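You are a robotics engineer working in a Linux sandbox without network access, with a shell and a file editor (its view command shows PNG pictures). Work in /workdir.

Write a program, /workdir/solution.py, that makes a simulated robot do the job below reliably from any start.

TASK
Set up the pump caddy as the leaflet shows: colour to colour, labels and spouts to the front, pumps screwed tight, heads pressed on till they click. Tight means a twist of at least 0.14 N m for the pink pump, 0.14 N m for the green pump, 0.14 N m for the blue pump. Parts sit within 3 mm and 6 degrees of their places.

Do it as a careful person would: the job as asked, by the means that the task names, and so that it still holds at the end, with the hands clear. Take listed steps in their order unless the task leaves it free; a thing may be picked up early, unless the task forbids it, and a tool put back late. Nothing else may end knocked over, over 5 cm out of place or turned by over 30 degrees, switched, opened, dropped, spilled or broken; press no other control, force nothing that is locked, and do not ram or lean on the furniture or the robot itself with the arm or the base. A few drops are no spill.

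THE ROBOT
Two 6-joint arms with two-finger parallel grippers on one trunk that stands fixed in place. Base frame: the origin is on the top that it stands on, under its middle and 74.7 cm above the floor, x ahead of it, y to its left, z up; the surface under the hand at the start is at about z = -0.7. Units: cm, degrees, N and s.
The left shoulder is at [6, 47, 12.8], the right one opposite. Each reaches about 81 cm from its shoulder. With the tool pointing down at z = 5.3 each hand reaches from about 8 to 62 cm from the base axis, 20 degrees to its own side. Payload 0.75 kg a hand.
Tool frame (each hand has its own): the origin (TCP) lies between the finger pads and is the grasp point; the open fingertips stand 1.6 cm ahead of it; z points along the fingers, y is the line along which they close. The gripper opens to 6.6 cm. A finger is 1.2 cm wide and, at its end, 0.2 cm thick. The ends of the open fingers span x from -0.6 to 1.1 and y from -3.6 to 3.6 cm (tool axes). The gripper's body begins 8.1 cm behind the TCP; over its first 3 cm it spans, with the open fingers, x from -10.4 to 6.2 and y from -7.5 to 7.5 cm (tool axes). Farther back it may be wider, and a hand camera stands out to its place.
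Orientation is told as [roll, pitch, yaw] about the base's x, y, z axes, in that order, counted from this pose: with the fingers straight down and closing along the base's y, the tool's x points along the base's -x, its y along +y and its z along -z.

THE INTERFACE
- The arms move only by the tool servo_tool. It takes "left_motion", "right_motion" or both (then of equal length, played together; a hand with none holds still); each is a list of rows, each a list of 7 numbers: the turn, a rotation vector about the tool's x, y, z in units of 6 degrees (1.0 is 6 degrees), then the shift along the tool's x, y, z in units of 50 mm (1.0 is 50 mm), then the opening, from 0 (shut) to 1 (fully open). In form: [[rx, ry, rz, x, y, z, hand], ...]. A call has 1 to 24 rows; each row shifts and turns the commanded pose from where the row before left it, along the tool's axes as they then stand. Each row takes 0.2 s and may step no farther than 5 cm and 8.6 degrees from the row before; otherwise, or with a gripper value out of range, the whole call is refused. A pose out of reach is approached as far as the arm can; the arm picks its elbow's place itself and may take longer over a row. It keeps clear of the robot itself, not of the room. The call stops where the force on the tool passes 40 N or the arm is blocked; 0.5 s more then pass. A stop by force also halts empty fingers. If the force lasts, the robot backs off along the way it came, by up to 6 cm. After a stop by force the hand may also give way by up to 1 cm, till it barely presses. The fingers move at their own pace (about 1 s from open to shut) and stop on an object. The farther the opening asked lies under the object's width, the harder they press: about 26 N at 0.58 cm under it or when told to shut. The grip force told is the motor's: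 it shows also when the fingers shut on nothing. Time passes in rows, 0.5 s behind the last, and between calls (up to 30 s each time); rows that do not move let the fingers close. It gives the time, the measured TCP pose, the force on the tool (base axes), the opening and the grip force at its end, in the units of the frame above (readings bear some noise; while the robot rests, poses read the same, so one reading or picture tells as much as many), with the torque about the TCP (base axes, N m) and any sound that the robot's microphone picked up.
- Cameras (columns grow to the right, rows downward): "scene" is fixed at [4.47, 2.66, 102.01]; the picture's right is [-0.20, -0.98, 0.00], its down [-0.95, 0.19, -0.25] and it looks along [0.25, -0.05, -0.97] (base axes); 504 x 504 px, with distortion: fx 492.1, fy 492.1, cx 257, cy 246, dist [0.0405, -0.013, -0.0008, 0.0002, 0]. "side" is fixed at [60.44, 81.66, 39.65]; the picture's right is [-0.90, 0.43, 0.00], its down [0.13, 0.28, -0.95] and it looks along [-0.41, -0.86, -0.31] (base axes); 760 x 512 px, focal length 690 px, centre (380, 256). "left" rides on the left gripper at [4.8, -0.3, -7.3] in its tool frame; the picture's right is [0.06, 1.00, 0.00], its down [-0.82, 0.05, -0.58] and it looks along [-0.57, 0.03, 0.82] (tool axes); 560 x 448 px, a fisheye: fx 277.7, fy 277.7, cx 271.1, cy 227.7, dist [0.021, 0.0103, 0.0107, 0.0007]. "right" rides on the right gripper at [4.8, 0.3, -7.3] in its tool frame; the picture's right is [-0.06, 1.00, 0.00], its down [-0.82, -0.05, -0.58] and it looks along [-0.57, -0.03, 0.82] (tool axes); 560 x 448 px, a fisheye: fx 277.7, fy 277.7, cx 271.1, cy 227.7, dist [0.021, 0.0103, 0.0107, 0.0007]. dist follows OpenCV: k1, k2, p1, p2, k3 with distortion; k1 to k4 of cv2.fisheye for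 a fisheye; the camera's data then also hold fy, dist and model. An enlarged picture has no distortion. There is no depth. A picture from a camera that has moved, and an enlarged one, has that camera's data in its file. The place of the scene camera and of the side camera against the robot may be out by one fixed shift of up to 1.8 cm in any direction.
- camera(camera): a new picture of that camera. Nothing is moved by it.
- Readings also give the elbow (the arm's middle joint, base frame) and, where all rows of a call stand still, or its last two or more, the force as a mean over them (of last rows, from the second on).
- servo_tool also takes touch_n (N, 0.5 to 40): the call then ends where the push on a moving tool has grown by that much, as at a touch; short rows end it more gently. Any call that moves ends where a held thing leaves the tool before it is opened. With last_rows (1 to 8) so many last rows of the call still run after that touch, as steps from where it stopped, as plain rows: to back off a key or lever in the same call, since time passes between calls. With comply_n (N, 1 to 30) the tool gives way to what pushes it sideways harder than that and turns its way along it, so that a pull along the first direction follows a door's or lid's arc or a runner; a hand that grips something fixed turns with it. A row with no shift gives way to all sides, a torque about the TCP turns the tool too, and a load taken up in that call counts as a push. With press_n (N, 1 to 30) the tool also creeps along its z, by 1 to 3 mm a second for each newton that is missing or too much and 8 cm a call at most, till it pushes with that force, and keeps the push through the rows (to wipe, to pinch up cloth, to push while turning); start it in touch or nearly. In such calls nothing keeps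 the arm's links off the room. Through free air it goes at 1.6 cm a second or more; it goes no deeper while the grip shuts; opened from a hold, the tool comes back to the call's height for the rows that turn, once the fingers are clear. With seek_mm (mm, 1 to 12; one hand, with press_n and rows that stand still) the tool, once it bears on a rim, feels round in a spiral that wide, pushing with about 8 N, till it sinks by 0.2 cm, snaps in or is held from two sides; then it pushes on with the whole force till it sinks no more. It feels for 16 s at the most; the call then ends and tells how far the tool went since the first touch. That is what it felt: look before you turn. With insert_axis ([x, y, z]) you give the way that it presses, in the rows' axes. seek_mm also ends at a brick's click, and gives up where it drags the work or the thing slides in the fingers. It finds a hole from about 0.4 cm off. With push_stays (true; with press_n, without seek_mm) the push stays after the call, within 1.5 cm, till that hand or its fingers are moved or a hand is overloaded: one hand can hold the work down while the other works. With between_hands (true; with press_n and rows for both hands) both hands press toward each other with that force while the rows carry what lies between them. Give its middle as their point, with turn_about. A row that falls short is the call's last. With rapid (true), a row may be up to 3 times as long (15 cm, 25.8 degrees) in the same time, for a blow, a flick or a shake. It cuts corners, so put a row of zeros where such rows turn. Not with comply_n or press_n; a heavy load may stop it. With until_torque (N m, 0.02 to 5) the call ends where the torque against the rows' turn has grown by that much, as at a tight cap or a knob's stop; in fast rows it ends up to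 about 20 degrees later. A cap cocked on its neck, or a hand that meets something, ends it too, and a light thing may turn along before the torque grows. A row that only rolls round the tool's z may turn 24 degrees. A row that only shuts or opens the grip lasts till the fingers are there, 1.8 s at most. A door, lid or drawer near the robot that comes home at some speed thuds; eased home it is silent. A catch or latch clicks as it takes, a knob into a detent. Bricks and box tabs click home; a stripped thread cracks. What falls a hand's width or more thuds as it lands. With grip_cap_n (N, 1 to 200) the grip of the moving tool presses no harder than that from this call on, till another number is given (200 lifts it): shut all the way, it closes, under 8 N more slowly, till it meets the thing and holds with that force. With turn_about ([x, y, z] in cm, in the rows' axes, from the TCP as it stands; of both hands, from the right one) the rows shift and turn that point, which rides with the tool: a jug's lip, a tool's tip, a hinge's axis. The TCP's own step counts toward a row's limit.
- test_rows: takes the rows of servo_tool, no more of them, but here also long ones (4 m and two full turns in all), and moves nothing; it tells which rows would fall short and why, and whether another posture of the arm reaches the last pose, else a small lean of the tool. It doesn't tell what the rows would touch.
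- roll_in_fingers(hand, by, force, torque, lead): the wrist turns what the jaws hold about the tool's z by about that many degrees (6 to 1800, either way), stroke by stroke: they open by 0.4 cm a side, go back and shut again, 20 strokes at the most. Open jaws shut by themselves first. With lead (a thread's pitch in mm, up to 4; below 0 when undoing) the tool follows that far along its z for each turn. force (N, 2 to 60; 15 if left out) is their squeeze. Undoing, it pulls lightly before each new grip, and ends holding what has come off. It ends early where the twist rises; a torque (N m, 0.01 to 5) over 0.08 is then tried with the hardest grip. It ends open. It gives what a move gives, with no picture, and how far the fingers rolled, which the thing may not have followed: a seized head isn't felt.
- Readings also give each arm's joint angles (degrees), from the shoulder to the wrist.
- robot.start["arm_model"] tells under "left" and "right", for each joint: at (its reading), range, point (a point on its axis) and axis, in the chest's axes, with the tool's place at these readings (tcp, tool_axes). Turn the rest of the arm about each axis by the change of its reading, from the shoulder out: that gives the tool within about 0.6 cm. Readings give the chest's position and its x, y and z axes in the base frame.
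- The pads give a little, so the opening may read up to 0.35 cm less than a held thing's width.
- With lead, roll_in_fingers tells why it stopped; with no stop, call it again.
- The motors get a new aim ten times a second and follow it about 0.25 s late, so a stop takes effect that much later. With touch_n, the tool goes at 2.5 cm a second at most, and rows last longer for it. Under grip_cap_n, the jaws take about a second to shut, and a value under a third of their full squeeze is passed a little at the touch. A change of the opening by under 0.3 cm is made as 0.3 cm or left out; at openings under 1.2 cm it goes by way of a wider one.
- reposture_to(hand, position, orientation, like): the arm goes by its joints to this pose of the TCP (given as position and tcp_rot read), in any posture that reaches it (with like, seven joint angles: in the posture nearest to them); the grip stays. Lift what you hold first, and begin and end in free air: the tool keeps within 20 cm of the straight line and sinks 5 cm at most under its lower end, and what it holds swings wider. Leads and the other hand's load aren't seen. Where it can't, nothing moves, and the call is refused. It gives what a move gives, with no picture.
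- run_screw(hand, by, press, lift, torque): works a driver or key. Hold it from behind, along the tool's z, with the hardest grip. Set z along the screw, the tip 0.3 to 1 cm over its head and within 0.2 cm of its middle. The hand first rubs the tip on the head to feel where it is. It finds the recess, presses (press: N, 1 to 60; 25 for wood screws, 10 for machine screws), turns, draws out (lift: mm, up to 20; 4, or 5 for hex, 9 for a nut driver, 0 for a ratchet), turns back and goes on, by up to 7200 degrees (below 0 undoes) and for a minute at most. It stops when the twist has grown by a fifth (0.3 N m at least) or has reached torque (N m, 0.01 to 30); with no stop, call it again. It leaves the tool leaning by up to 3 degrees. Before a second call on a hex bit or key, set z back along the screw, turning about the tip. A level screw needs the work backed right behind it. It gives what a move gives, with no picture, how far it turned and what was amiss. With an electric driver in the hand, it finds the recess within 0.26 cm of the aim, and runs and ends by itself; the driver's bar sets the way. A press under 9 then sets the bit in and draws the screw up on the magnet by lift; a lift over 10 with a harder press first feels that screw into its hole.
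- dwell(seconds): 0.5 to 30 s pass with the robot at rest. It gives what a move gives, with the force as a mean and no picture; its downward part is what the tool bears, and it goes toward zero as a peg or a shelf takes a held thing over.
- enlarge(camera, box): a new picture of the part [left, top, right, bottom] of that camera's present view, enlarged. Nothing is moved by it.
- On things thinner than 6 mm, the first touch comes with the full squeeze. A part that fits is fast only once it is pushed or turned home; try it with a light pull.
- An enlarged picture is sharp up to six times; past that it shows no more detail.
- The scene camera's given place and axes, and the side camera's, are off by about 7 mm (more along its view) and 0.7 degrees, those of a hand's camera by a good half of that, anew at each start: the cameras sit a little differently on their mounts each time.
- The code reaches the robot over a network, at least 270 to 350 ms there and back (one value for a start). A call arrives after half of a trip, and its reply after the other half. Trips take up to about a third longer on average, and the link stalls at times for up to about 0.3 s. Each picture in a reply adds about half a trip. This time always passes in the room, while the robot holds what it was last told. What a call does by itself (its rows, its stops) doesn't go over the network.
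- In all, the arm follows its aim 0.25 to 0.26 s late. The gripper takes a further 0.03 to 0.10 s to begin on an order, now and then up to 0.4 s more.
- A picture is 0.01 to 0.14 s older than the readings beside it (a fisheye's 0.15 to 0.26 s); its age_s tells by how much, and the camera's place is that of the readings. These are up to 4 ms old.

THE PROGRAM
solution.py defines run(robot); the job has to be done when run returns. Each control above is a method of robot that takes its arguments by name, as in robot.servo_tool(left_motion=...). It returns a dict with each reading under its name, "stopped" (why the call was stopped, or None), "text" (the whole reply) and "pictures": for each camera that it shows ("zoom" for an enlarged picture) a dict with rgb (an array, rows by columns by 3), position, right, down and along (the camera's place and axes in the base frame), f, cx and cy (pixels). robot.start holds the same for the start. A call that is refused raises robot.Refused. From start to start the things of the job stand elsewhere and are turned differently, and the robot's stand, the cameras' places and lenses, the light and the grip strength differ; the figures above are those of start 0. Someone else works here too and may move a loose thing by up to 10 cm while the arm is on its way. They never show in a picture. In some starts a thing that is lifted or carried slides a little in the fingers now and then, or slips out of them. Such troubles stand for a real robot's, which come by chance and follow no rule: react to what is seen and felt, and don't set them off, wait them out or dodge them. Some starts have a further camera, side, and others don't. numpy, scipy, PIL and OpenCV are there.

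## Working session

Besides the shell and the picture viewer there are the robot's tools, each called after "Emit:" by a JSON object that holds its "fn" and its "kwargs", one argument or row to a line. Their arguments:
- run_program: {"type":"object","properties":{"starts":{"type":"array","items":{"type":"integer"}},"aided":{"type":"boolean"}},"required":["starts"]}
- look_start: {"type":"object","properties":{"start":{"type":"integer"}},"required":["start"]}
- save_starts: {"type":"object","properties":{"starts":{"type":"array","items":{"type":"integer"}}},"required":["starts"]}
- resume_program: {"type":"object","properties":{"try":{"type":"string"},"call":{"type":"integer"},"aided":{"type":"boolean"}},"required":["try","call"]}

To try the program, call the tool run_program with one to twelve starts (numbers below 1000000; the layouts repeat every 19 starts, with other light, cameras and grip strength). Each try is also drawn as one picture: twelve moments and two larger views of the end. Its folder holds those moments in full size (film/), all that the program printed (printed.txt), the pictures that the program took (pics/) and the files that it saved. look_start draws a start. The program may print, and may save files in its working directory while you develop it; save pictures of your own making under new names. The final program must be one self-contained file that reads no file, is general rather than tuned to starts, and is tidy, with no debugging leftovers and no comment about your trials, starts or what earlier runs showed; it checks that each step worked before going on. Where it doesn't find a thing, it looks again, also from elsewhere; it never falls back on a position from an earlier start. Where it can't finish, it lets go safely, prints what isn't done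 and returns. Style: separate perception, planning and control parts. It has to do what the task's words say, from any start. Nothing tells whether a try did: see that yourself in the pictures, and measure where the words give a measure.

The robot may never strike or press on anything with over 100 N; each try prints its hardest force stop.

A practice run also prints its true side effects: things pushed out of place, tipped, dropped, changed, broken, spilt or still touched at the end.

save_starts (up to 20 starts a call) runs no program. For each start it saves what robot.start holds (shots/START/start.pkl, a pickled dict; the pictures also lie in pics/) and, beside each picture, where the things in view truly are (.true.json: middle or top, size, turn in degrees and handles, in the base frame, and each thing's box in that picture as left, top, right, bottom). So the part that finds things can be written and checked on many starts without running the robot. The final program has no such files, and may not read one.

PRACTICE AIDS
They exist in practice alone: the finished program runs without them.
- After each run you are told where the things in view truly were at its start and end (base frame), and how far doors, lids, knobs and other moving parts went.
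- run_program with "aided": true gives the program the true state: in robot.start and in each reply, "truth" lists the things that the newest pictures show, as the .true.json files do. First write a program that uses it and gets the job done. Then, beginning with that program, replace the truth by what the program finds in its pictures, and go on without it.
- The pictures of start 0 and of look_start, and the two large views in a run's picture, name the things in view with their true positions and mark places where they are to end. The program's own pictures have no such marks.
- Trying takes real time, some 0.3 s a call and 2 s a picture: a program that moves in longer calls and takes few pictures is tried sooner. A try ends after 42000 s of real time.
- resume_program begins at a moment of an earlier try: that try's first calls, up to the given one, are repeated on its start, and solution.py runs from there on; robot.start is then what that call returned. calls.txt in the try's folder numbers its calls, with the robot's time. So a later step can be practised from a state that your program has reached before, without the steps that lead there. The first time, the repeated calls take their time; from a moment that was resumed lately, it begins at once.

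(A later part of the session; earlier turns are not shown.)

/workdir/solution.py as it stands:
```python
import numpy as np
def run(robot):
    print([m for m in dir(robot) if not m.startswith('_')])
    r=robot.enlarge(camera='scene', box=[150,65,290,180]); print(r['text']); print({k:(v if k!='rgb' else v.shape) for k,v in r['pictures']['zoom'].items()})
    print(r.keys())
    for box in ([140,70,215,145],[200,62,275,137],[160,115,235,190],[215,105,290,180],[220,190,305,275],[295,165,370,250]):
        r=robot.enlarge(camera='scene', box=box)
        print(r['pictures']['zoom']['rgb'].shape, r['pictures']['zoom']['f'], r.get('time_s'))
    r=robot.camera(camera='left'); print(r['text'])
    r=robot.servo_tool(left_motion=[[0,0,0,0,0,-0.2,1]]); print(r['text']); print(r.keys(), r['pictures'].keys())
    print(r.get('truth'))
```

View /workdir/v/a.png

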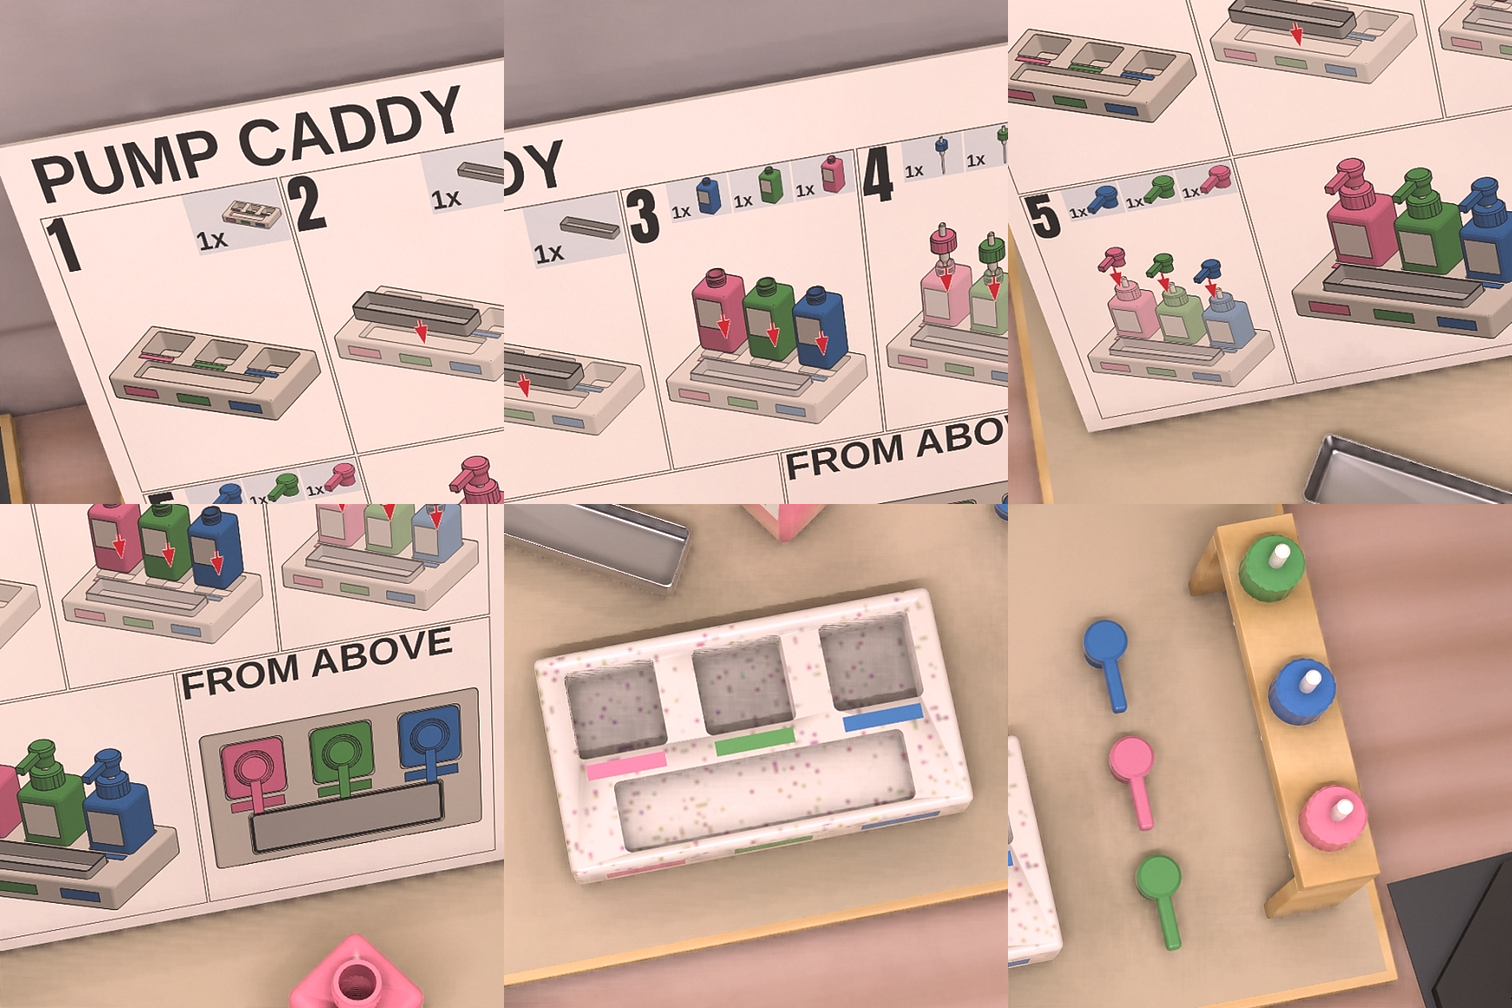

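View /workdir/runs/002_start1/film.png

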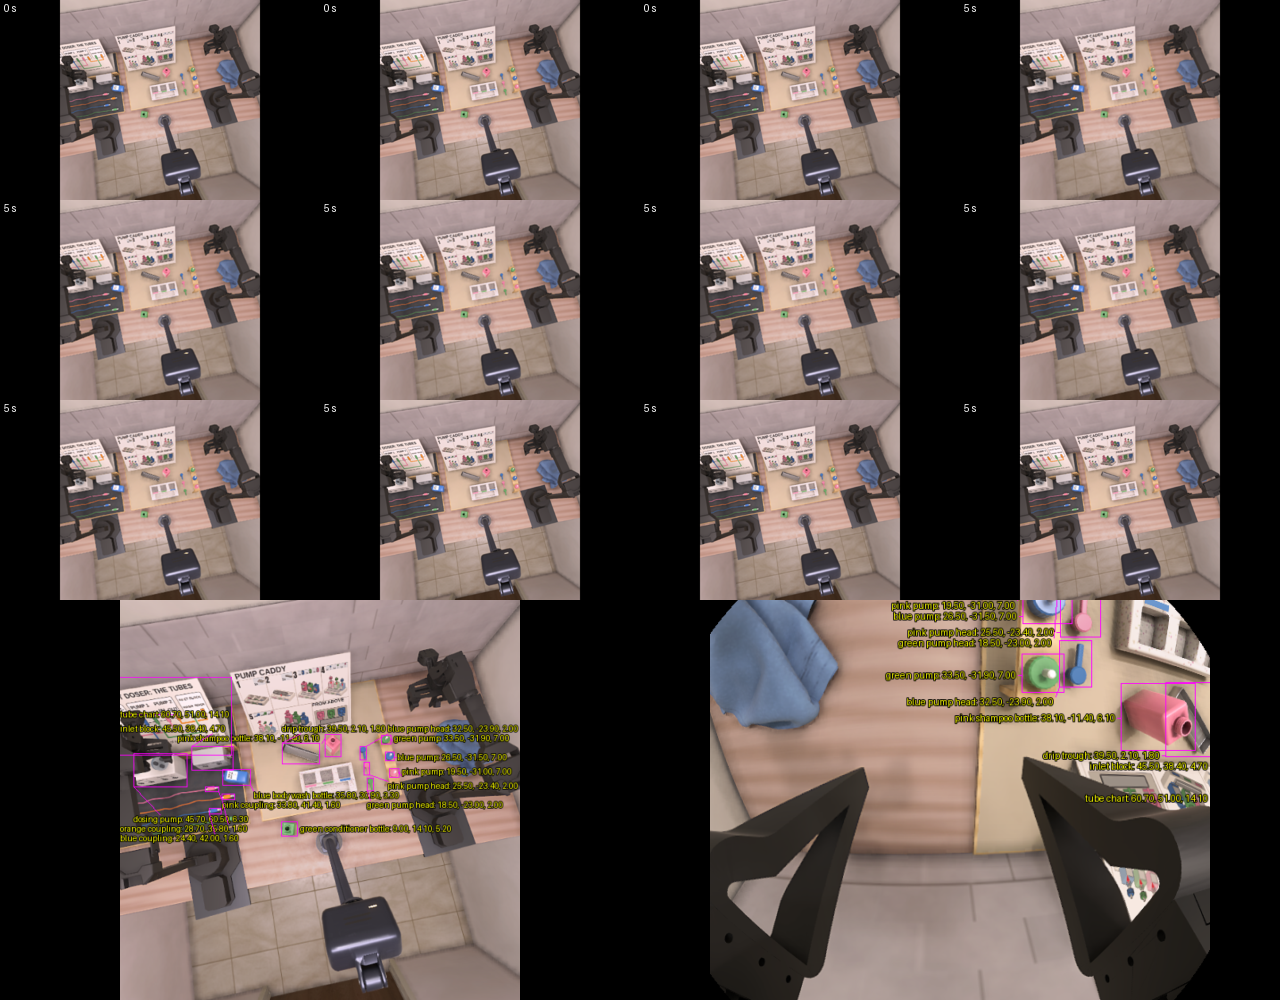

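```bash
mkdir -p /workdir/dev; cd /workdir
cat > dev/lib0.py <<'EOF'
import numpy as np, pickle, time
from scipy.spatial.transform import Rotation as Rot
R0=np.diag([-1.,1,-1])
def rpy2R(rpy): return Rot.from_euler('xyz',rpy,degrees=True).as_matrix()@R0
def R2rpy(R): return Rot.from_matrix(R@R0).as_euler('xyz',degrees=True)
class Rec:
    def __init__(s,robot): s.r=robot; s.log=[('start',{},strip(robot.start))]; s.last=robot.start; s.start=robot.start
    def __getattr__(s,n):
        def f(**k):
            o=getattr(s.r,n)(**k); s.log.append((n,k,strip(o)))
            if 'left_position' in o: s.last=o
            return o
        return f
    def save(s): pickle.dump(s.log,open('log.pkl','wb'))
def strip(o):
    o=dict(o); return o
def rows_to(p0,Ra,p1,Rb,opening,step=3.0,turn=7.0):
    rv=Rot.from_matrix(Ra.T@Rb).as_rotvec()
    n=int(max(1,np.ceil(np.linalg.norm(p1-p0)/step),np.ceil(np.degrees(np.linalg.norm(rv))/turn)))
    rows=[];R=Ra
    for i in range(n):
        d=R.T@((p1-p0)/n)
        rows.append([*(np.degrees(rv)/n/6),*(d/5),opening]); R=R@Rot.from_rotvec(rv/n).as_matrix()
    return [[float(x) for x in r] for r in rows]
def pose(o,h): return np.array(o[h+'_position']),rpy2R(o[h+'_tcp_rot'])
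def goto(rb,h,p,rpy,opening=1.0,frm=None,**k):
    p0,Ra=frm if frm is not None else pose(rb.last,h)
    rows=rows_to(p0,Ra,np.array(p,float),rpy2R(rpy),opening)
    for i in range(0,len(rows),24): o=rb.servo_tool(**{h+'_motion':rows[i:i+24]},**k)
    return o
def show(o,h,tag=''):
    print(tag,o['time_s'],o[h+'_position'],o[h+'_tcp_rot'],'F',o[h+'_contact_force'],'T',o[h+'_wrist_torque'],'w',o[h+'_width'],o[h+'_grip_force'],o[h+'_joint angles'],o['stopped'] or '')
EOF
cat dev/lib0.py > solution.py; cat >> solution.py <<'EOF'
def run(robot):
    rb=Rec(robot); h='left'
    show(rb.last,h,'start')
    for i in range(3): show(rb.servo_tool(left_motion=[[0,0,0,0,0,0,1]]),h,'zero')
    for i in range(2): show(goto(rb,h,[28,0,24],[0,0,0]),h,'goto')
    for i in range(3): show(rb.servo_tool(left_motion=[[0,0,0,0,0,0,1]]),h,'zero')
    for ax in range(3):
        for sg in (1,-1):
            for i in range(6):
                r=[0,0,0,0,0,0,1]; r[3+ax]=sg*0.04
                show(rb.servo_tool(left_motion=[r]),h,f'ax{ax} {sg*0.2}')
    for ax in range(3):
        for sg in (1,-1):
            for i in range(3):
                r=[0,0,0,0,0,0,1]; r[ax]=sg/6
                show(rb.servo_tool(left_motion=[r]),h,f'rot{ax} {sg}')
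    show(rb.dwell(seconds=2),h,'dwell')
    print(rb.test_rows(left_motion=[[0,0,0,0,0,1,1],[0,15,0,0,0,0,1]])['text'])
    rb.save()
EOF
```

```text
(no output)
```

Emit:
{"fn": "run_program", "kwargs": {
  "starts": [1]
}}

```text
start 1: the program ran to its end; ended at 74 s after 64 calls; force stops 0; side effects: none; picture: runs/003_start1/film.png
truly, at the start (base frame, cm): pink shampoo bottle middle [38.1, -11.4, 6.1], turned -149.0 degrees; green conditioner bottle middle [9.0, 14.1, 5.2], turned -112.0 degrees; blue body wash bottle middle [35.8, 30.9, 3.3], turned -22.0 degrees; drip trough middle [39.5, 2.1, 1.8], turned 57.0 degrees; pink pump middle [19.5, -31.0, 7.0], turned -94.0 degrees; pink pump head middle [25.5, -23.4, 2.0], turned -94.0 degrees; green pump middle [33.5, -31.9, 7.0], turned -94.0 degrees; green pump head middle [18.5, -23.0, 2.0], turned -94.0 degrees; blue pump middle [26.5, -31.5, 7.0], turned -94.0 degrees; blue pump head middle [32.5, -23.9, 2.0], turned -94.0 degrees; inlet block middle [45.5, 38.4, 4.7], turned -94.0 degrees; dosing pump middle [45.7, 60.5, 6.3], turned -94.0 degrees; pink coupling middle [33.8, 41.4, 1.6], turned -102.0 degrees; tube chart middle [60.7, 51.0, 14.1], turned -94.0 degrees; orange coupling middle [28.7, 35.8, 1.6], turned -102.0 degrees; blue coupling middle [24.4, 42.0, 1.6], turned -102.0 degrees
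truly, at the end (base frame, cm): pink shampoo bottle middle [38.1, -11.4, 6.1], turned -149.0 degrees; green conditioner bottle middle [9.0, 14.1, 5.2], turned -112.0 degrees; blue body wash bottle middle [35.8, 30.9, 3.3], turned -22.0 degrees; drip trough middle [39.5, 2.1, 1.8], turned 57.0 degrees; pink pump middle [19.5, -31.0, 7.0], turned -94.0 degrees; pink pump head middle [25.5, -23.4, 2.0], turned -94.0 degrees; green pump middle [33.5, -31.9, 7.0], turned -94.0 degrees; green pump head middle [18.5, -23.0, 2.0], turned -94.0 degrees; blue pump middle [26.5, -31.5, 7.0], turned -94.0 degrees; blue pump head middle [32.5, -23.9, 2.0], turned -94.0 degrees; pump caddy middle [24.1, -5.8, 2.6], turned -94.0 degrees; caddy work board middle [40.1, -6.8, 4.6], turned -94.0 degrees; caddy leaflet middle [57.3, -1.9, 14.1], turned -94.0 degrees; blue pyjama shorts middle [23.9, -66.8, 3.2], its own corners (two of the hem, then the upper outer ends) [[22.6, -71.5, 0.1], [34.4, -71.7, 0.1], [36.5, -60.9, 0.4], [21.7, -57.4, 0.2]], the middle of its top edge [31.7, -65.2, 0.1], 19% lying open; orange coupling middle [28.7, 35.8, 1.6], turned -102.0 degrees; green coupling middle [19.3, 36.4, 1.6], turned -102.0 degrees
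64.9, 39.3, 0.0, 29.0, 0.8, 110.2, 65.3] 
rot0 -1 56.0 [27.84, -0.02, 24.3] [-1.7, -0.3, 0.2] F [-3.3, 7.4, -3.5] T [-0.1, -0.02, 0.0] w 6.61 0.1 [64.9, 40.6, 0.0, 24.7, 0.5, 113.1, 65.3] 
rot0 -1 57.0 [27.88, -0.06, 24.09] [-0.2, -0.2, 0.3] F [-2.7, 7.5, -3.8] T [-0.18, 0.01, -0.03] w 6.61 0.0 [65.1, 44.8, 0.0, 17.0, 0.0, 117.9, 65.4] 
rot1 1 58.1 [27.77, -0.12, 23.82] [0.0, 0.4, 0.1] F [0.8, -4.5, 2.5] T [0.17, 0.03, 0.0] w 6.61 0.1 [65.1, 45.3, 0.0, 16.7, 0.4, 118.3, 65.3] 
rot1 1 59.3 [27.71, 0.02, 24.12] [-0.2, 1.4, -0.1] F [0.1, 0.9, 0.7] T [0.04, -0.03, 0.02] w 6.61 0.0 [64.7, 46.8, 0.0, 13.0, 1.6, 120.6, 65.3] 
rot1 1 60.3 [27.71, 0.02, 24.14] [-0.3, 1.3, -0.1] F [0.1, 0.6, 1.4] T [0.13, -0.03, 0.02] w 6.61 0.0 [64.7, 46.9, 0.0, 12.8, 1.6, 120.7, 65.3] 
rot1 -1 61.6 [27.88, -0.05, 23.22] [0.9, 1.1, 0.3] F [2.2, -5.3, 2.0] T [0.12, 0.12, -0.03] w 6.61 0.1 [64.8, 45.6, 0.0, 17.3, 0.8, 118.3, 65.4] 
rot1 -1 62.7 [27.98, -0.24, 22.47] [1.2, 0.4, 0.5] F [7.2, -13.7, 3.5] T [0.16, 0.15, -0.04] w 6.61 0.0 [65.1, 44.3, 0.0, 21.4, -0.1, 115.6, 65.5] 
rot1 -1 63.9 [28.09, -0.2, 22.45] [1.2, -0.6, 0.3] F [7.2, -14.5, 4.9] T [0.17, 0.13, -0.03] w 6.61 0.2 [65.3, 42.8, 0.0, 24.3, -1.1, 113.7, 65.1] 
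rot2 1 65.0 [28.02, -0.15, 22.66] [1.1, -0.8, -0.5] F [-1.1, 3.5, -5.5] T [-0.21, 0.0, 0.02] w 6.61 0.1 [65.4, 42.5, 0.0, 24.5, -1.3, 113.7, 64.4] 
rot2 1 66.0 [27.99, -0.14, 23.04] [0.8, -0.9, -1.4] F [4.9, -11.7, 4.4] T [0.22, 0.03, 0.06] w 6.61 0.0 [65.4, 42.5, 0.0, 23.6, -1.3, 114.2, 63.5] 
rot2 1 67.1 [27.93, 0.02, 23.6] [0.4, -1.1, -2.7] F [-3.5, 7.7, -4.7] T [-0.2, -0.06, -0.01] w 6.61 0.0 [65.4, 42.3, 0.0, 22.9, -1.3, 114.7, 62.1] 
rot2 -1 68.2 [28.01, -0.21, 22.41] [1.3, -0.7, -1.9] F [7.3, -15.1, 5.0] T [0.14, 0.16, -0.03] w 6.61 0.0 [65.5, 42.7, 0.0, 24.7, -1.3, 113.5, 63.0] 
rot2 -1 69.2 [28.02, -0.19, 22.41] [1.4, -0.9, -1.0] F [4.0, -7.6, 0.5] T [-0.12, 0.0, -0.02] w 6.61 0.0 [65.5, 42.5, 0.0, 24.9, -1.5, 113.4, 63.8] 
rot2 -1 70.4 [27.95, -0.22, 22.46] [1.2, -0.7, -0.1] F [6.5, -13.9, 5.3] T [0.14, 0.11, 0.0] w 6.61 0.0 [65.5, 42.5, 0.0, 24.9, -1.2, 113.4, 64.9] 
dwell 73.3 [27.96, -0.2, 22.38] [1.3, -0.7, -0.1] F [7.9, -15.4, 6.2] T [0.17, 0.16, -0.04] w 6.61 0.0 [65.5, 42.5, 0.0, 25.2, -1.3, 113.3, 64.9] 
left hand would fall short: row 2 (row 2: joint 5 at its end (1 is at the shoulder); short by 0.2 cm and 65.0 degrees; no clear posture reaches the last pose from here; it does with the tool turned by [-1.0, 1.0, 30.0] degrees about the base axes)
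```

```bash
cd /workdir; ls runs/003_start1; cut -c1-200 runs/003_start1/printed.txt | head -52
```

```text
calls.txt
film
film.png
log.pkl
pics
printed.txt
solution.py
start 0.0 [39.6, 46.97, 25.7] [0.1, 0.7, 0.1] F [1.0, 0.1, 1.0] T [0.0, 0.0, -0.02] w 6.61 0.0 [0.1, -3.8, 0.0, 88.9, -0.1, 95.6, 0.1] 
zero 0.9 [39.6, 46.98, 25.7] [0.1, 0.7, 0.1] F [2.2, 1.1, 2.2] T [-0.06, 0.18, -0.05] w 6.61 0.1 [0.1, -3.8, 0.0, 88.9, -0.1, 95.6, 0.1] 
zero 2.0 [39.6, 46.98, 25.7] [0.1, 0.7, 0.1] F [1.7, 0.7, 1.7] T [-0.1, 0.2, -0.04] w 6.61 0.1 [0.1, -3.8, 0.0, 88.9, -0.1, 95.6, 0.1] 
zero 3.1 [39.6, 46.98, 25.7] [0.1, 0.7, 0.1] F [1.6, 0.7, 2.1] T [-0.07, 0.16, 0.02] w 6.61 0.0 [0.1, -3.8, 0.0, 88.9, -0.1, 95.6, 0.1] 
goto 7.6 [28.1, 0.06, 23.36] [1.2, 0.0, -0.3] F [-3.2, 6.9, -3.3] T [-0.16, -0.06, -0.06] w 6.61 0.0 [65.0, 45.8, 0.0, 16.6, -0.6, 118.7, 64.3] 
goto 8.7 [28.02, -0.16, 23.29] [1.0, 0.1, 0.2] F [0.3, 0.4, -0.5] T [0.22, 0.11, 0.01] w 6.61 0.0 [65.1, 48.1, 0.0, 12.3, -0.3, 120.6, 65.0] 
zero 9.8 [28.1, -0.32, 23.23] [0.6, -0.1, 0.2] F [0.8, -1.4, -0.8] T [0.15, 0.06, -0.04] w 6.61 0.1 [65.1, 48.2, 0.0, 12.1, -0.3, 120.2, 65.0] 
zero 10.9 [28.1, -0.32, 23.23] [0.6, -0.1, 0.2] F [0.9, -0.7, 0.0] T [0.19, 0.1, -0.02] w 6.61 0.0 [65.1, 48.2, 0.0, 12.1, -0.3, 120.2, 65.0] 
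zero 11.9 [28.1, -0.32, 23.23] [0.6, -0.1, 0.2] F [0.5, -1.7, -0.8] T [0.17, 0.09, -0.03] w 6.61 0.1 [65.1, 48.2, 0.0, 12.1, -0.3, 120.2, 65.0] 
ax0 0.2 13.0 [27.97, -0.32, 23.85] [-0.3, -0.5, 0.1] F [1.0, -2.3, 0.5] T [-0.14, -0.01, -0.05] w 6.61 0.0 [65.2, 45.9, 0.0, 15.4, -0.3, 118.3, 65.1] 
ax0 0.2 14.1 [27.82, -0.36, 22.55] [1.4, 0.3, 0.1] F [5.0, -11.3, 2.5] T [0.2, 0.04, -0.06] w 6.61 0.2 [65.4, 45.4, 0.0, 19.1, -0.3, 116.9, 65.3] 
ax0 0.2 15.1 [27.59, -0.38, 22.56] [1.4, 0.3, 0.1] F [6.0, -13.4, 3.4] T [0.18, 0.1, -0.02] w 6.61 0.1 [65.6, 44.6, 0.0, 20.7, -0.3, 116.2, 65.5] 
ax0 0.2 16.2 [27.33, -0.38, 22.58] [1.5, 0.3, 0.1] F [6.7, -13.6, 4.0] T [0.21, 0.06, -0.03] w 6.61 0.1 [65.9, 44.0, 0.0, 21.7, -0.4, 115.7, 65.8] 
ax0 0.2 17.3 [27.12, -0.4, 22.58] [1.4, 0.2, 0.1] F [6.9, -15.5, 5.7] T [0.17, 0.08, 0.01] w 6.61 0.1 [66.1, 43.0, 0.0, 23.7, -0.4, 114.7, 66.0] 
ax0 0.2 18.5 [26.92, -0.36, 22.59] [1.4, 0.2, 0.1] F [5.2, -12.4, 4.5] T [0.14, 0.1, -0.04] w 6.61 0.0 [66.3, 42.4, 0.0, 24.8, -0.4, 114.2, 66.2] 
ax0 -0.2 19.6 [26.92, -0.39, 22.65] [1.3, 0.2, 0.1] F [-2.3, 2.5, -5.0] T [-0.16, -0.06, 0.04] w 6.61 0.1 [66.3, 42.3, 0.0, 24.9, -0.4, 114.1, 66.2] 
ax0 -0.2 20.7 [27.07, -0.31, 23.07] [0.9, 0.0, 0.2] F [-2.5, 5.3, -5.0] T [-0.17, -0.06, -0.04] w 6.61 0.0 [66.1, 42.2, 0.0, 24.1, -0.4, 114.4, 66.1] 
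ax0 -0.2 21.7 [27.17, -0.16, 23.93] [0.0, -0.4, 0.2] F [-5.1, 10.8, -6.1] T [-0.18, -0.15, 0.05] w 6.61 0.1 [66.0, 41.9, 0.0, 22.9, -0.3, 115.1, 66.0] 
ax0 -0.2 22.8 [27.41, -0.11, 24.33] [-0.4, -0.5, 0.2] F [-4.2, 9.7, -4.6] T [-0.18, -0.06, 0.03] w 6.61 0.2 [65.7, 43.1, 0.0, 19.9, -0.3, 116.5, 65.7] 
ax0 -0.2 23.9 [27.56, -0.06, 24.36] [-0.4, -0.5, 0.3] F [-4.7, 9.7, -4.6] T [-0.19, -0.06, 0.03] w 6.61 0.0 [65.5, 43.5, 0.0, 19.0, -0.3, 117.0, 65.6] 
ax0 -0.2 24.9 [27.7, -0.1, 24.37] [-0.4, -0.6, 0.3] F [-4.0, 6.3, -2.1] T [-0.21, -0.1, 0.05] w 6.61 0.1 [65.4, 44.8, 0.0, 16.4, -0.3, 118.2, 65.5] 
ax1 0.2 26.0 [27.92, -0.25, 22.69] [1.3, 0.2, 0.3] F [5.2, -11.1, 1.7] T [0.2, 0.06, 0.04] w 6.61 0.1 [65.2, 45.3, 0.0, 19.1, -0.3, 117.0, 65.3] 
ax1 0.2 27.1 [27.89, -0.1, 22.57] [1.4, 0.3, 0.3] F [6.3, -14.5, 4.1] T [0.2, 0.07, -0.03] w 6.61 0.0 [65.2, 43.5, 0.0, 22.8, -0.4, 115.1, 65.3] 
ax1 0.2 28.1 [27.88, 0.14, 22.63] [1.4, 0.2, 0.3] F [6.4, -15.9, 6.6] T [0.17, 0.09, 0.03] w 6.61 0.1 [65.1, 41.9, 0.0, 25.7, -0.4, 113.8, 65.2] 
ax1 0.2 29.2 [27.91, 0.28, 22.59] [1.4, 0.2, 0.3] F [8.2, -17.2, 6.4] T [0.19, 0.07, 0.02] w 6.61 0.1 [65.0, 41.0, 0.0, 27.5, -0.4, 113.0, 65.1] 
ax1 0.2 30.2 [27.9, 0.53, 22.57] [1.4, 0.3, 0.3] F [8.4, -16.8, 5.6] T [0.19, 0.07, 0.03] w 6.61 0.0 [64.9, 39.7, 0.0, 29.8, -0.4, 111.9, 65.0] 
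ax1 0.2 31.3 [27.95, 0.7, 22.59] [1.4, 0.2, 0.3] F [6.9, -16.1, 6.6] T [0.22, 0.05, 0.07] w 6.61 0.0 [64.8, 38.9, 0.0, 31.2, -0.4, 111.2, 64.9] 
ax1 -0.2 32.4 [27.94, 0.71, 23.02] [0.9, 0.0, 0.3] F [-3.0, 6.1, -6.1] T [-0.14, -0.09, 0.0] w 6.61 0.0 [64.8, 38.8, 0.0, 30.6, -0.4, 111.4, 64.9] 
ax1 -0.2 33.4 [27.91, 0.72, 23.99] [0.0, -0.4, 0.3] F [-6.1, 11.3, -7.2] T [-0.14, -0.11, 0.01] w 6.61 0.0 [64.8, 38.6, 0.0, 29.0, -0.4, 112.2, 64.9] 
ax1 -0.2 34.5 [27.95, 0.6, 24.31] [-0.3, -0.6, 0.3] F [-5.8, 12.6, -6.8] T [-0.15, -0.12, 0.05] w 6.61 0.1 [64.8, 39.5, 0.0, 26.6, -0.4, 113.3, 64.9] 
ax1 -0.2 35.6 [27.92, 0.43, 24.32] [-0.3, -0.6, 0.2] F [-5.7, 12.5, -6.7] T [-0.19, -0.15, 0.0] w 6.61 0.1 [64.9, 40.7, 0.0, 24.4, -0.4, 114.4, 64.9] 
ax1 -0.2 36.7 [28.0, 0.26, 24.36] [-0.4, -0.6, 0.2] F [-4.5, 11.1, -5.0] T [-0.19, -0.09, 0.01] w 6.61 0.0 [64.9, 42.3, 0.0, 21.3, -0.3, 115.9, 65.0] 
ax1 -0.2 37.8 [27.93, 0.02, 24.32] [-0.4, -0.5, 0.1] F [-3.7, 8.1, -3.0] T [-0.16, -0.1, -0.04] w 6.61 0.0 [65.1, 44.3, 0.0, 17.5, -0.3, 117.7, 65.0] 
ax2 0.2 38.9 [27.97, -0.09, 23.98] [-0.2, -0.5, 0.1] F [-0.1, -0.8, 1.0] T [0.13, 0.07, -0.05] w 6.61 0.0 [65.1, 44.8, 0.0, 17.2, -0.3, 117.7, 65.0] 
ax2 0.2 39.9 [28.12, -0.38, 22.12] [1.5, 0.3, 0.1] F [7.0, -12.8, 3.9] T [0.18, 0.07, -0.02] w 6.61 0.1 [65.1, 44.8, 0.0, 21.2, -0.3, 115.5, 65.0] 
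ax2 0.2 41.0 [28.13, -0.38, 21.93] [1.5, 0.3, 0.1] F [7.9, -14.5, 4.7] T [0.15, 0.08, -0.02] w 6.61 0.0 [65.1, 44.2, 0.0, 22.7, -0.4, 114.6, 65.0] 
ax2 0.2 42.0 [28.13, -0.39, 21.72] [1.4, 0.3, 0.1] F [7.0, -15.3, 4.9] T [0.2, 0.07, 0.03] w 6.61 0.2 [65.1, 43.4, 0.0, 24.6, -0.4, 113.4, 65.0] 
ax2 0.2 43.1 [28.12, -0.38, 21.52] [1.4, 0.3, 0.1] F [8.0, -16.3, 6.0] T [0.23, 0.01, 0.0] w 6.61 0.0 [65.1, 42.9, 0.0, 26.1, -0.4, 112.4, 65.0] 
ax2 0.2 44.2 [28.09, -0.37, 21.31] [1.5, 0.3, 0.1] F [8.2, -17.3, 5.7] T [0.21, 0.12, -0.01] w 6.61 0.0 [65.1, 42.4, 0.0, 27.5, -0.4, 111.6, 65.0] 
ax2 -0.2 45.2 [28.09, -0.29, 21.65] [1.3, 0.2, 0.1] F [-1.6, 3.2, -4.8] T [-0.14, -0.11, -0.01] w 6.61 0.1 [65.1, 42.2, 0.0, 27.2, -0.4, 112.0, 65.1] 
ax2 -0.2 46.3 [28.0, -0.15, 23.13] [0.0, -0.4, 0.2] F [-5.3, 10.6, -5.4] T [-0.2, -0.08, -0.02] w 6.61 0.1 [65.1, 41.9, 0.0, 24.7, -0.4, 113.4, 65.1] 
ax2 -0.2 47.4 [28.01, -0.12, 23.24] [0.0, -0.4, 0.1] F [-2.0, 4.0, -3.9] T [-0.21, -0.12, 0.0] w 6.61 0.1 [65.1, 41.9, 0.0, 24.4, -0.4, 113.5, 65.1] 
ax2 -0.2 48.4 [27.92, -0.0, 23.99] [-0.4, -0.6, 0.2] F [-5.2, 11.9, -6.0] T [-0.18, -0.11, -0.04] w 6.61 0.0 [65.1, 42.5, 0.0, 21.8, -0.3, 115.2, 65.1] 
ax2 -0.2 49.5 [27.89, 0.03, 24.11] [-0.4, -0.6, 0.2] F [-4.2, 11.1, -5.7] T [-0.2, -0.11, -0.01] w 6.61 0.1 [65.1, 42.8, 0.0, 20.9, -0.3, 115.8, 65.1] 
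ax2 -0.2 50.5 [27.91, -0.05, 24.29] [-0.4, -0.5, 0.2] F [-2.3, 7.3, -2.6] T [-0.14, -0.08, 0.0] w 6.61 0.0 [65.1, 44.9, 0.0, 16.5, -0.3, 118.1, 65.1] 
rot0 1 51.7 [28.02, -0.4, 22.65] [0.4, -0.1, 0.0] F [6.0, -14.1, 5.2] T [0.17, 0.0, 0.0] w 6.61 0.1 [65.1, 43.3, 0.0, 22.9, -0.2, 114.1, 65.1] 
rot0 1 52.8 [27.98, -0.41, 22.61] [-0.7, 0.2, -0.1] F [6.9, -15.7, 5.9] T [0.17, 0.01, 0.01] w 6.61 0.0 [64.9, 41.0, 0.0, 27.5, 0.6, 111.0, 65.0] 
rot0 1 53.9 [27.94, -0.43, 22.61] [-1.5, 0.1, 0.1] F [8.7, -16.9, 7.0] T [0.21, 0.03, -0.01] w 6.61 0.0 [64.9, 39.5, 0.0, 30.2, 0.8, 109.0, 65.2] 
rot0 -1 54.9 [27.81, -0.2, 23.4] [-1.7, 0.0, 0.1] F [-4.6, 8.6, -6.1] T [-0.19, -0.02, 0.02] w 6.61 0.1 [64.9, 39.3, 0.0, 29.0, 0.8, 110.2, 65.3] 
rot0 -1 56.0 [27.84, -0.02, 24.3] [-1.7, -0.3, 0.2] F [-3.3, 7.4, -3.5] T [-0.1, -0.02, 0.0] w 6.61 0.1 [64.9, 40.6, 0.0, 24.7, 0.5, 113.1, 65.3] 
rot0 -1 57.0 [27.88, -0.06, 24.09] [-0.2, -0.2, 0.3] F [-2.7, 7.5, -3.8] T [-0.18, 0.01, -0.03] w 6.61 0.0 [65.1, 44.8, 0.0, 17.0, 0.0, 117.9, 65.4] 
rot1 1 58.1 [27.77, -0.12, 23.82] [0.0, 0.4, 0.1] F [0.8, -4.5, 2.5] T [0.17, 0.03, 0.0] w 6.61 0.1 [65.1, 45.3, 0.0, 16.7, 0.4, 118.3, 65.3] 
```

```bash
cd /workdir
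cat > dev/kin0.py <<'EOF'
import numpy as np
from scipy.spatial.transform import Rotation as Rot
IDX=[0,1,3,4,5,6]
class Kin:
    def __init__(s,start,h):
        m=start['arm_model'][h]; c=np.array(start['chest position']); A=np.array(start['chest axes']).T
        c=np.array([0,0,12.8]);A=np.eye(3)
        s.at=np.array(m['at'])[IDX]; s.pt=np.array(m['point'])[IDX]@A.T+c; ax=np.array(m['axis'])[IDX]@A.T; s.ax=ax/np.linalg.norm(ax,axis=1)[:,None]
        s.tcp=A@np.array(m['tcp'])+c; s.R=Rot.from_matrix(A@np.array(m['tool_axes']).T).as_matrix(); s.rng=np.array(m['range'])[IDX]
    def fk(s,q,jac=False):
        R=np.eye(3);t=np.zeros(3);P=[];A=[]
        for i in range(6):
            a=R@s.ax[i];p=R@s.pt[i]+t;P.append(p);A.append(a)
            D=Rot.from_rotvec(a*np.radians(q[i]-s.at[i])).as_matrix()
            R=D@R;t=D@(t-p)+p
        p=R@s.tcp+t
        if jac:
            A=np.array(A);P=np.array(P)
            return p,R@s.R,np.vstack([np.cross(A,p-P).T,A.T]),P,A
        return p,R@s.R
    def ik(s,p,R,q):
        q=np.array(q,float)
        for i in range(60):
            p0,R0,J,_,_=s.fk(q,True)
            e=np.r_[p-p0,20*Rot.from_matrix(R@R0.T).as_rotvec()]; J=J*np.array([1,1,1,20,20,20])[:,None]
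            d=np.degrees(np.linalg.solve(J.T@J+1e-2*np.eye(6),J.T@e)); d*=min(1,10/max(1e-9,abs(d).max())); q+=d
            if abs(d).max()<1e-4:break
        return q
EOF
cat > dev/an1.py <<'EOF'
import pickle,sys
sys.path.insert(0,'dev')
from lib0 import *; from kin0 import *
np.set_printoptions(precision=2,suppress=True,linewidth=170)
L=pickle.load(open('runs/003_start1/log.pkl','rb')); st=L[0][2]; K=Kin(st,'left')
p,R=pose(st,'left')
for n,k,o in L[1:]:
    if n!='servo_tool': continue
    for r in k['left_motion']:
        p=p+R@np.array(r[3:6])*5; R=R@Rot.from_rotvec(np.radians(np.array(r[:3])*6)).as_matrix()
    q=np.array(o['left_joint angles'])[IDX]; qc=K.ik(p,R,q); pm,Rm=pose(o,'left'); pf,Rf,J,_,_=K.fk(q,True)
    J=J*np.array([.01,.01,.01,1,1,1])[:,None]
    tau=J.T@np.r_[o['left_contact_force'],o['left_wrist_torque']]
    print(p,'dq',qc-q,'tau',tau,'fk',pf-pm)
EOF
python3 dev/an1.py
```

```text
[39.6  46.97 25.7 ] dq [ 0.01  0.01  0.03 -0.    0.01  0.06] tau [-0.32 -0.28 -0.86 -0.16 -0.25 -0.05] fk [ 0.01 -0.01  0.02]
[39.6  46.97 25.7 ] dq [ 0.01  0.01  0.03 -0.    0.01  0.06] tau [-0.2  -0.15 -0.6  -0.04 -0.14 -0.04] fk [ 0.01 -0.01  0.02]
[39.6  46.97 25.7 ] dq [ 0.01  0.01  0.03 -0.    0.01  0.06] tau [-0.26 -0.34 -0.74 -0.07 -0.15  0.02] fk [ 0.01 -0.01  0.02]
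[28.   -0.01 24.  ] dq [-0.09 -0.12 -1.11  0.64  0.16  0.59] tau [ 0.04  0.74  1.16  0.04  1.34 -0.06] fk [-0.01  0.01  0.02]
[27.9  -0.06 24.64] dq [-0.26 -2.91  2.76  0.92 -1.91  0.4 ] tau [-0.24  0.48  0.39 -0.07  0.29  0.01] fk [-0.02 -0.01 -0.04]
[27.9  -0.06 24.64] dq [-0.26 -3.01  2.96  0.92 -1.51  0.4 ] tau [-0.03  0.75  0.29 -0.01 -0.16 -0.04] fk [-0.02 -0.01  0.02]
[27.9  -0.06 24.64] dq [-0.26 -3.01  2.96  0.92 -1.51  0.4 ] tau [-0.25  0.32  0.16 -0.07  0.01 -0.02] fk [-0.02 -0.01  0.02]
[27.9  -0.06 24.64] dq [-0.26 -3.01  2.96  0.92 -1.51  0.4 ] tau [ 0.17  0.79  0.31  0.07 -0.16 -0.03] fk [-0.02 -0.01  0.02]
[27.7  -0.06 24.64] dq [-0.16 -2.2   2.58  0.91 -1.05  0.49] tau [ 0.08 -0.12 -0.4   0.08 -0.63 -0.05] fk [-0.01  0.02 -0.01]
[27.5  -0.06 24.64] dq [-0.16 -2.72  0.85  0.9  -0.6   0.48] tau [ 0.15  0.1  -1.34  0.01 -2.26 -0.06] fk [-0.02 -0.01  0.03]
[27.3  -0.06 24.64] dq [-0.15 -2.75  0.85  0.89 -0.67  0.47] tau [ 0.07 -0.13 -1.79  0.04 -2.71 -0.02] fk [ 0.    0.03 -0.01]
[27.1  -0.06 24.64] dq [-0.25 -2.87  1.22  0.98 -0.82  0.36] tau [-0.24 -0.37 -2.01 -0.11 -2.79 -0.03] fk [ 0.02 -0.02  0.05]
[26.9  -0.06 24.64] dq [-0.24 -2.51  0.44  0.98 -0.4   0.36] tau [-0.   -1.11 -2.73 -0.   -3.17  0.01] fk [0.02 0.02 0.  ]
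[26.7  -0.06 24.64] dq [-0.24 -2.5   0.44  0.97 -0.42  0.36] tau [ 0.17 -0.85 -2.18  0.09 -2.49 -0.04] fk [ 0.02 -0.02  0.01]
[26.9  -0.06 24.64] dq [-0.44 -1.81 -0.76  0.98  0.2   0.16] tau [0.53 2.1  1.46 0.2  0.45 0.04] fk [ 0.03  0.01 -0.01]
[27.1  -0.06 24.64] dq [-0.45 -1.07 -1.18  0.98  0.48  0.06] tau [ 0.1   1.81  1.65  0.06  0.98 -0.04] fk [0.04 0.01 0.04]
[27.3  -0.06 24.64] dq [-0.55 -0.05 -1.35  0.89  0.43 -0.03] tau [ 0.08  1.59  2.29 -0.03  2.16  0.05] fk [-0.07  0.01  0.03]
[27.5  -0.06 24.64] dq [-0.46 -0.42  0.05  0.9  -0.2   0.08] tau [-0.13  0.98  1.72 -0.03  1.93  0.03] fk [-0.02 -0.02 -0.04]
[27.7  -0.06 24.64] dq [-0.46  0.2  -1.02  0.91  0.25 -0.01] tau [0.09 0.94 1.69 0.05 1.96 0.03] fk [-0.   -0.   -0.01]
[27.9  -0.06 24.64] dq [-0.56  0.39 -1.34  0.92  0.49 -0.1 ] tau [0.47 0.   0.73 0.15 1.25 0.05] fk [-0.02 -0.02  0.  ]
[27.9   0.14 24.64] dq [-0.45 -2.8   1.21  0.91 -0.87 -0.02] tau [-0.06  0.53 -1.1  -0.05 -2.23  0.04] fk [ 0.02  0.01 -0.02]
[27.9   0.34 24.63] dq [-0.55 -2.66  0.68  1.   -0.49 -0.13] tau [ 0.24 -0.38 -2.15  0.06 -2.93 -0.03] fk [ 0.03 -0.01 -0.01]
[27.9   0.54 24.63] dq [-0.54 -2.39  0.29  1.   -0.37 -0.14] tau [ 0.45 -1.54 -3.07  0.16 -3.19  0.03] fk [ 0.02  0.   -0.01]
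[27.9   0.74 24.62] dq [-0.54 -2.63  0.63  1.   -0.56 -0.15] tau [-0.08 -1.24 -3.26 -0.05 -3.57  0.02] fk [ 0.01  0.04 -0.02]
[27.9   0.94 24.62] dq [-0.54 -2.36  0.22  1.   -0.32 -0.15] tau [-0.25 -0.83 -3.12 -0.11 -3.52  0.03] fk [0.01 0.01 0.05]
[27.89  1.14 24.62] dq [-0.53 -2.5   0.54  0.99 -0.4  -0.16] tau [ 0.27 -1.44 -3.32  0.04 -3.25  0.07] fk [-0.01 -0.    0.06]
[27.9   0.94 24.62] dq [-0.44 -1.46 -0.58  1.    0.18 -0.05] tau [0.05 2.27 2.17 0.01 1.18 0.  ] fk [ 0.   -0.02  0.02]
[27.9   0.74 24.62] dq [-0.34 -0.23 -0.87  1.    0.24  0.05] tau [0.34 2.08 2.92 0.09 2.39 0.01] fk [0.01 0.03 0.  ]
[27.9   0.54 24.63] dq [-0.24  0.01 -0.61  1.    0.13  0.16] tau [-0.13  1.7   2.78 -0.08  2.6   0.05] fk [0.02 0.02 0.04]
[27.9   0.34 24.63] dq [-0.25  0.14 -0.92  1.    0.21  0.27] tau [-0.09  1.63  2.61 -0.08  2.52  0.  ] fk [0.03 0.02 0.  ]
[27.9   0.14 24.64] dq [-0.15  0.2  -0.99  0.91  0.23  0.28] tau [-0.35  0.99  1.94 -0.12  2.19  0.01] fk [ 0.    0.01 -0.01]
[27.9  -0.06 24.64] dq [-0.26  0.89 -2.44  0.92  0.99  0.4 ] tau [ 0.    0.34  1.13 -0.01  1.6  -0.04] fk [-0.02  0.   -0.  ]
[27.9  -0.06 24.44] dq [-0.26 -1.34  1.69  0.91 -1.11  0.38] tau [ 0.27 -0.3  -0.16  0.11  0.01 -0.05] fk [-0.   -0.    0.03]
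[27.9  -0.07 24.24] dq [-0.26 -2.4   0.15  0.9  -0.32  0.37] tau [-0.47 -0.49 -1.99 -0.17 -2.69 -0.02] fk [-0.03  0.02  0.01]
[27.9  -0.07 24.04] dq [-0.25 -2.61  0.62  1.   -0.57  0.35] tau [-0.51 -0.78 -2.45 -0.17 -3.1  -0.02] fk [-0.    0.03  0.03]
[27.9  -0.07 23.84] dq [-0.25 -2.48  0.4   0.99 -0.39  0.34] tau [ 0.04 -0.84 -2.6  -0.01 -3.12  0.03] fk [0.   0.03 0.06]
[27.9  -0.08 23.64] dq [-0.25 -2.55  0.39  0.99 -0.3   0.34] tau [-0.18 -1.34 -3.11 -0.15 -3.38 -0.  ] fk [ 0.03 -0.01 -0.01]
[27.9  -0.08 23.44] dq [-0.25 -2.55  0.34  0.98 -0.35  0.33] tau [-0.04 -1.11 -3.18 -0.   -3.55 -0.01] fk [ 0.05  0.   -0.02]
[27.9  -0.08 23.64] dq [-0.25 -1.85 -0.71  0.99  0.1   0.24] tau [ 0.06  2.02  1.49 -0.01  0.52 -0.01] fk [-0.    0.03 -0.03]
[27.9  -0.07 23.84] dq [-0.25 -0.98  0.3   0.99 -0.39  0.24] tau [ 0.18  1.37  2.23  0.08  2.15 -0.02] fk [ 0.02  0.03 -0.03]
[27.9  -0.07 24.04] dq [-0.25 -0.31 -1.08  1.    0.53  0.25] tau [0.06 1.32 1.19 0.01 0.65 0.  ] fk [ 0.01 -0.    0.  ]
[27.9  -0.07 24.24] dq [-0.26 -0.1  -0.45  0.9  -0.02  0.27] tau [-0.13  1.46  2.33 -0.06  2.39 -0.04] fk [ 0.01 -0.01 -0.05]
[27.9  -0.06 24.44] dq [-0.26  0.66 -2.01  0.91  0.79  0.28] tau [-0.45  1.39  2.11 -0.16  2.15 -0.01] fk [ 0.02  0.   -0.02]
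[27.9  -0.06 24.64] dq [-0.26  0.29 -1.44  0.92  0.59  0.3 ] tau [-0.52  0.32  0.95 -0.19  1.36  0.  ] fk [ 0.04  0.   -0.05]
[27.9  -0.06 24.64] dq [-0.42 -2.08 -0.12  1.26 -0.07  0.29] tau [ 0.27 -1.05 -2.47  0.03 -2.9  -0.  ] fk [0.05 0.03 0.04]
[27.9  -0.06 24.64] dq [-0.39 -2.09 -0.35  0.9   0.07  0.34] tau [ 0.17 -1.25 -3.04  0.01 -3.28  0.01] fk [ 0.02 -0.   -0.05]
[27.9  -0.06 24.64] dq [-0.56 -2.43  0.38  1.14 -0.43  0.08] tau [-0.41 -1.59 -3.61 -0.19 -3.62 -0.01] fk [ 0.   -0.02 -0.  ]
[27.9  -0.06 24.64] dq [-0.39 -0.39 -1.85  0.7   0.87  0.04] tau [0.27 1.96 2.42 0.14 1.8  0.02] fk [ 0.02 -0.01 -0.03]
[27.9  -0.06 24.64] dq [-0.22  0.62 -1.92  0.56  0.93  0.09] tau [-0.07  0.79  1.48 -0.01  1.54  0.  ] fk [ 0.02 -0.01 -0.02]
[27.9  -0.06 24.64] dq [-0.26  0.39 -1.94  0.62  0.79  0.  ] tau [-0.34  0.92  1.31 -0.04  1.43 -0.03] fk [-0.02 -0.03  0.01]
[27.9  -0.06 24.64] dq [ -0.61   5.72 -13.27   1.37   6.59   0.45] tau [ 0.6  -0.65 -0.75  0.17 -0.71  0.  ] fk [-0.02 -0.01 -0.04]
[27.9  -0.06 24.64] dq [-0.56  0.33 -1.55  1.15  0.59  0.5 ] tau [-0.26 -0.43 -0.12 -0.13  0.18  0.02] fk [-0.03  0.    0.  ]
[27.9  -0.06 24.64] dq [-0.91 -0.35  0.    2.16  0.15  0.64] tau [-0.2  -0.68 -0.23 -0.13  0.21  0.02] fk [-0.03 -0.   -0.02]
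[27.9  -0.06 24.64] dq [-0.66 -1.37  0.    1.86 -0.06  0.24] tau [ 0.15 -0.28 -0.73  0.11 -0.98 -0.03] fk [-0.   -0.01  0.02]
[27.9  -0.06 24.64] dq [ -0.61   3.9  -12.27   1.81   6.42   0.15] tau [-0.35 -0.12 -1.91 -0.06 -2.86 -0.04] fk [-0.01 -0.01  0.02]
[27.9  -0.06 24.64] dq [-0.46  2.39 -9.24  1.72  4.99  0.3 ] tau [-0.16 -0.78 -2.47 -0.03 -3.01 -0.04] fk [0.01 0.   0.02]
[27.9  -0.06 24.64] dq [-0.56  2.69 -9.44  1.92  4.99  0.  ] tau [-0.27  2.31  1.62  0.    0.52  0.02] fk [ 0.02  0.01 -0.01]
[27.9  -0.06 24.64] dq [-0.56  2.69 -8.55  1.92  4.49 -0.1 ] tau [ 0.21 -0.77 -1.98 -0.   -2.31  0.05] fk [0.03 0.05 0.04]
[27.9  -0.06 24.64] dq [-0.56  2.89 -7.85  1.92  3.99  0.3 ] tau [-0.04  1.32  1.7   0.03  1.48 -0.01] fk [ 0.04 -0.01 -0.  ]
[27.9  -0.06 24.64] dq [-0.66  2.49 -9.65  1.92  5.19  0.4 ] tau [-0.1  -0.81 -2.59  0.03 -3.14 -0.04] fk [-0.02 -0.03 -0.04]
[27.9  -0.06 24.64] dq [-0.66  2.69 -9.84  2.12  5.29  0.6 ] tau [-0.19  0.46 -0.97 -0.02 -1.82 -0.02] fk [0.02 0.   0.05]
[27.9  -0.06 24.64] dq [-0.66  2.69 -9.84  1.82  5.29  0.5 ] tau [-0.02 -1.11 -2.58  0.01 -2.88 -0.01] fk [ 0.   -0.01 -0.  ]
```

```bash
cd /workdir; cat dev/lib0.py > solution.py; cat >> solution.py <<'EOF'
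def run(robot):
    rb=Rec(robot); rng=np.random.default_rng(0)
    cmd={h:pose(rb.last,h) for h in ('left','right')}
    def go(h,p,rpy,**k):
        o=goto(rb,h,p,rpy,frm=cmd[h],**k); cmd[h]=(np.array(p,float),rpy2R(rpy)); return o
    def both(pl,rl,pr,rr):
        a=rows_to(*cmd['left'],np.array(pl,float),rpy2R(rl),1.0); b=rows_to(*cmd['right'],np.array(pr,float),rpy2R(rr),1.0)
        n=max(len(a),len(b)); z=[[0,0,0,0,0,0,1.0]]
        rb.servo_tool(left_motion=a+z*(n-len(a)),right_motion=b+z*(n-len(b)))
        cmd['left']=(np.array(pl,float),rpy2R(rl)); cmd['right']=(np.array(pr,float),rpy2R(rr))
    go('left',[28,40,26],[0,0,0]); go('right',[25,-55,26],[0,0,0])
    for box in ([200,190,330,300],[190,240,320,360],[250,270,400,370],[250,280,350,400],[370,310,450,440],[270,400,390,512]):
        rb.enlarge(camera='side',box=box)
    for box in ([215,200,345,330],[220,215,290,285],[270,215,340,285],[340,180,430,270],[230,150,320,240]):
        rb.enlarge(camera='scene',box=box)
    pl=np.array([27,18,18.]);pr=np.array([27,-16,19.]);rl=np.zeros(3);rr=np.zeros(3)
    both(pl+[0,0,6],rl,pr+[0,0,6],rr)
    both(pl,rl,pr,rr)
    for i in range(40):
        s=[0.15,0.4,1.0][i%3]
        dl=np.clip(cmd['left'][0]-pl+rng.normal(0,s,3),-2,2); dr=np.clip(cmd['right'][0]-pr+rng.normal(0,s,3),-2,2)
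        rl=np.clip(rl+rng.normal(0,2*s,3),-6,6); rr=np.clip(rr+rng.normal(0,2*s,3),-6,6)
        both(pl+dl,rl,pr+dr,rr)
        if i%8==7: rb.dwell(seconds=1.5)
    go('left',[28,40,26],[0,0,0])
    go('right',[28,-20,12],[0,0,0]); rb.camera(camera='right'); rb.enlarge(camera='right',box=[180,20,380,220])
    go('right',[28,-20,20],[0,0,0]); go('right',[29,-29.5,17],[0,0,0]); rb.camera(camera='right'); rb.enlarge(camera='right',box=[180,20,380,220])
    go('right',[29,-29.5,22],[0,0,0]);go('right',[30,-5,17],[0,0,0]); rb.camera(camera='right');rb.enlarge(camera='right',box=[130,0,430,240])
    go('right',[30,-5,9],[0,0,0]); rb.camera(camera='right');rb.enlarge(camera='right',box=[130,0,430,240])
    go('right',[40,-6,9],[0,0,0]); rb.camera(camera='right');rb.enlarge(camera='right',box=[130,0,430,240])
    rb.save()
EOF
```

```text
(no output)
```

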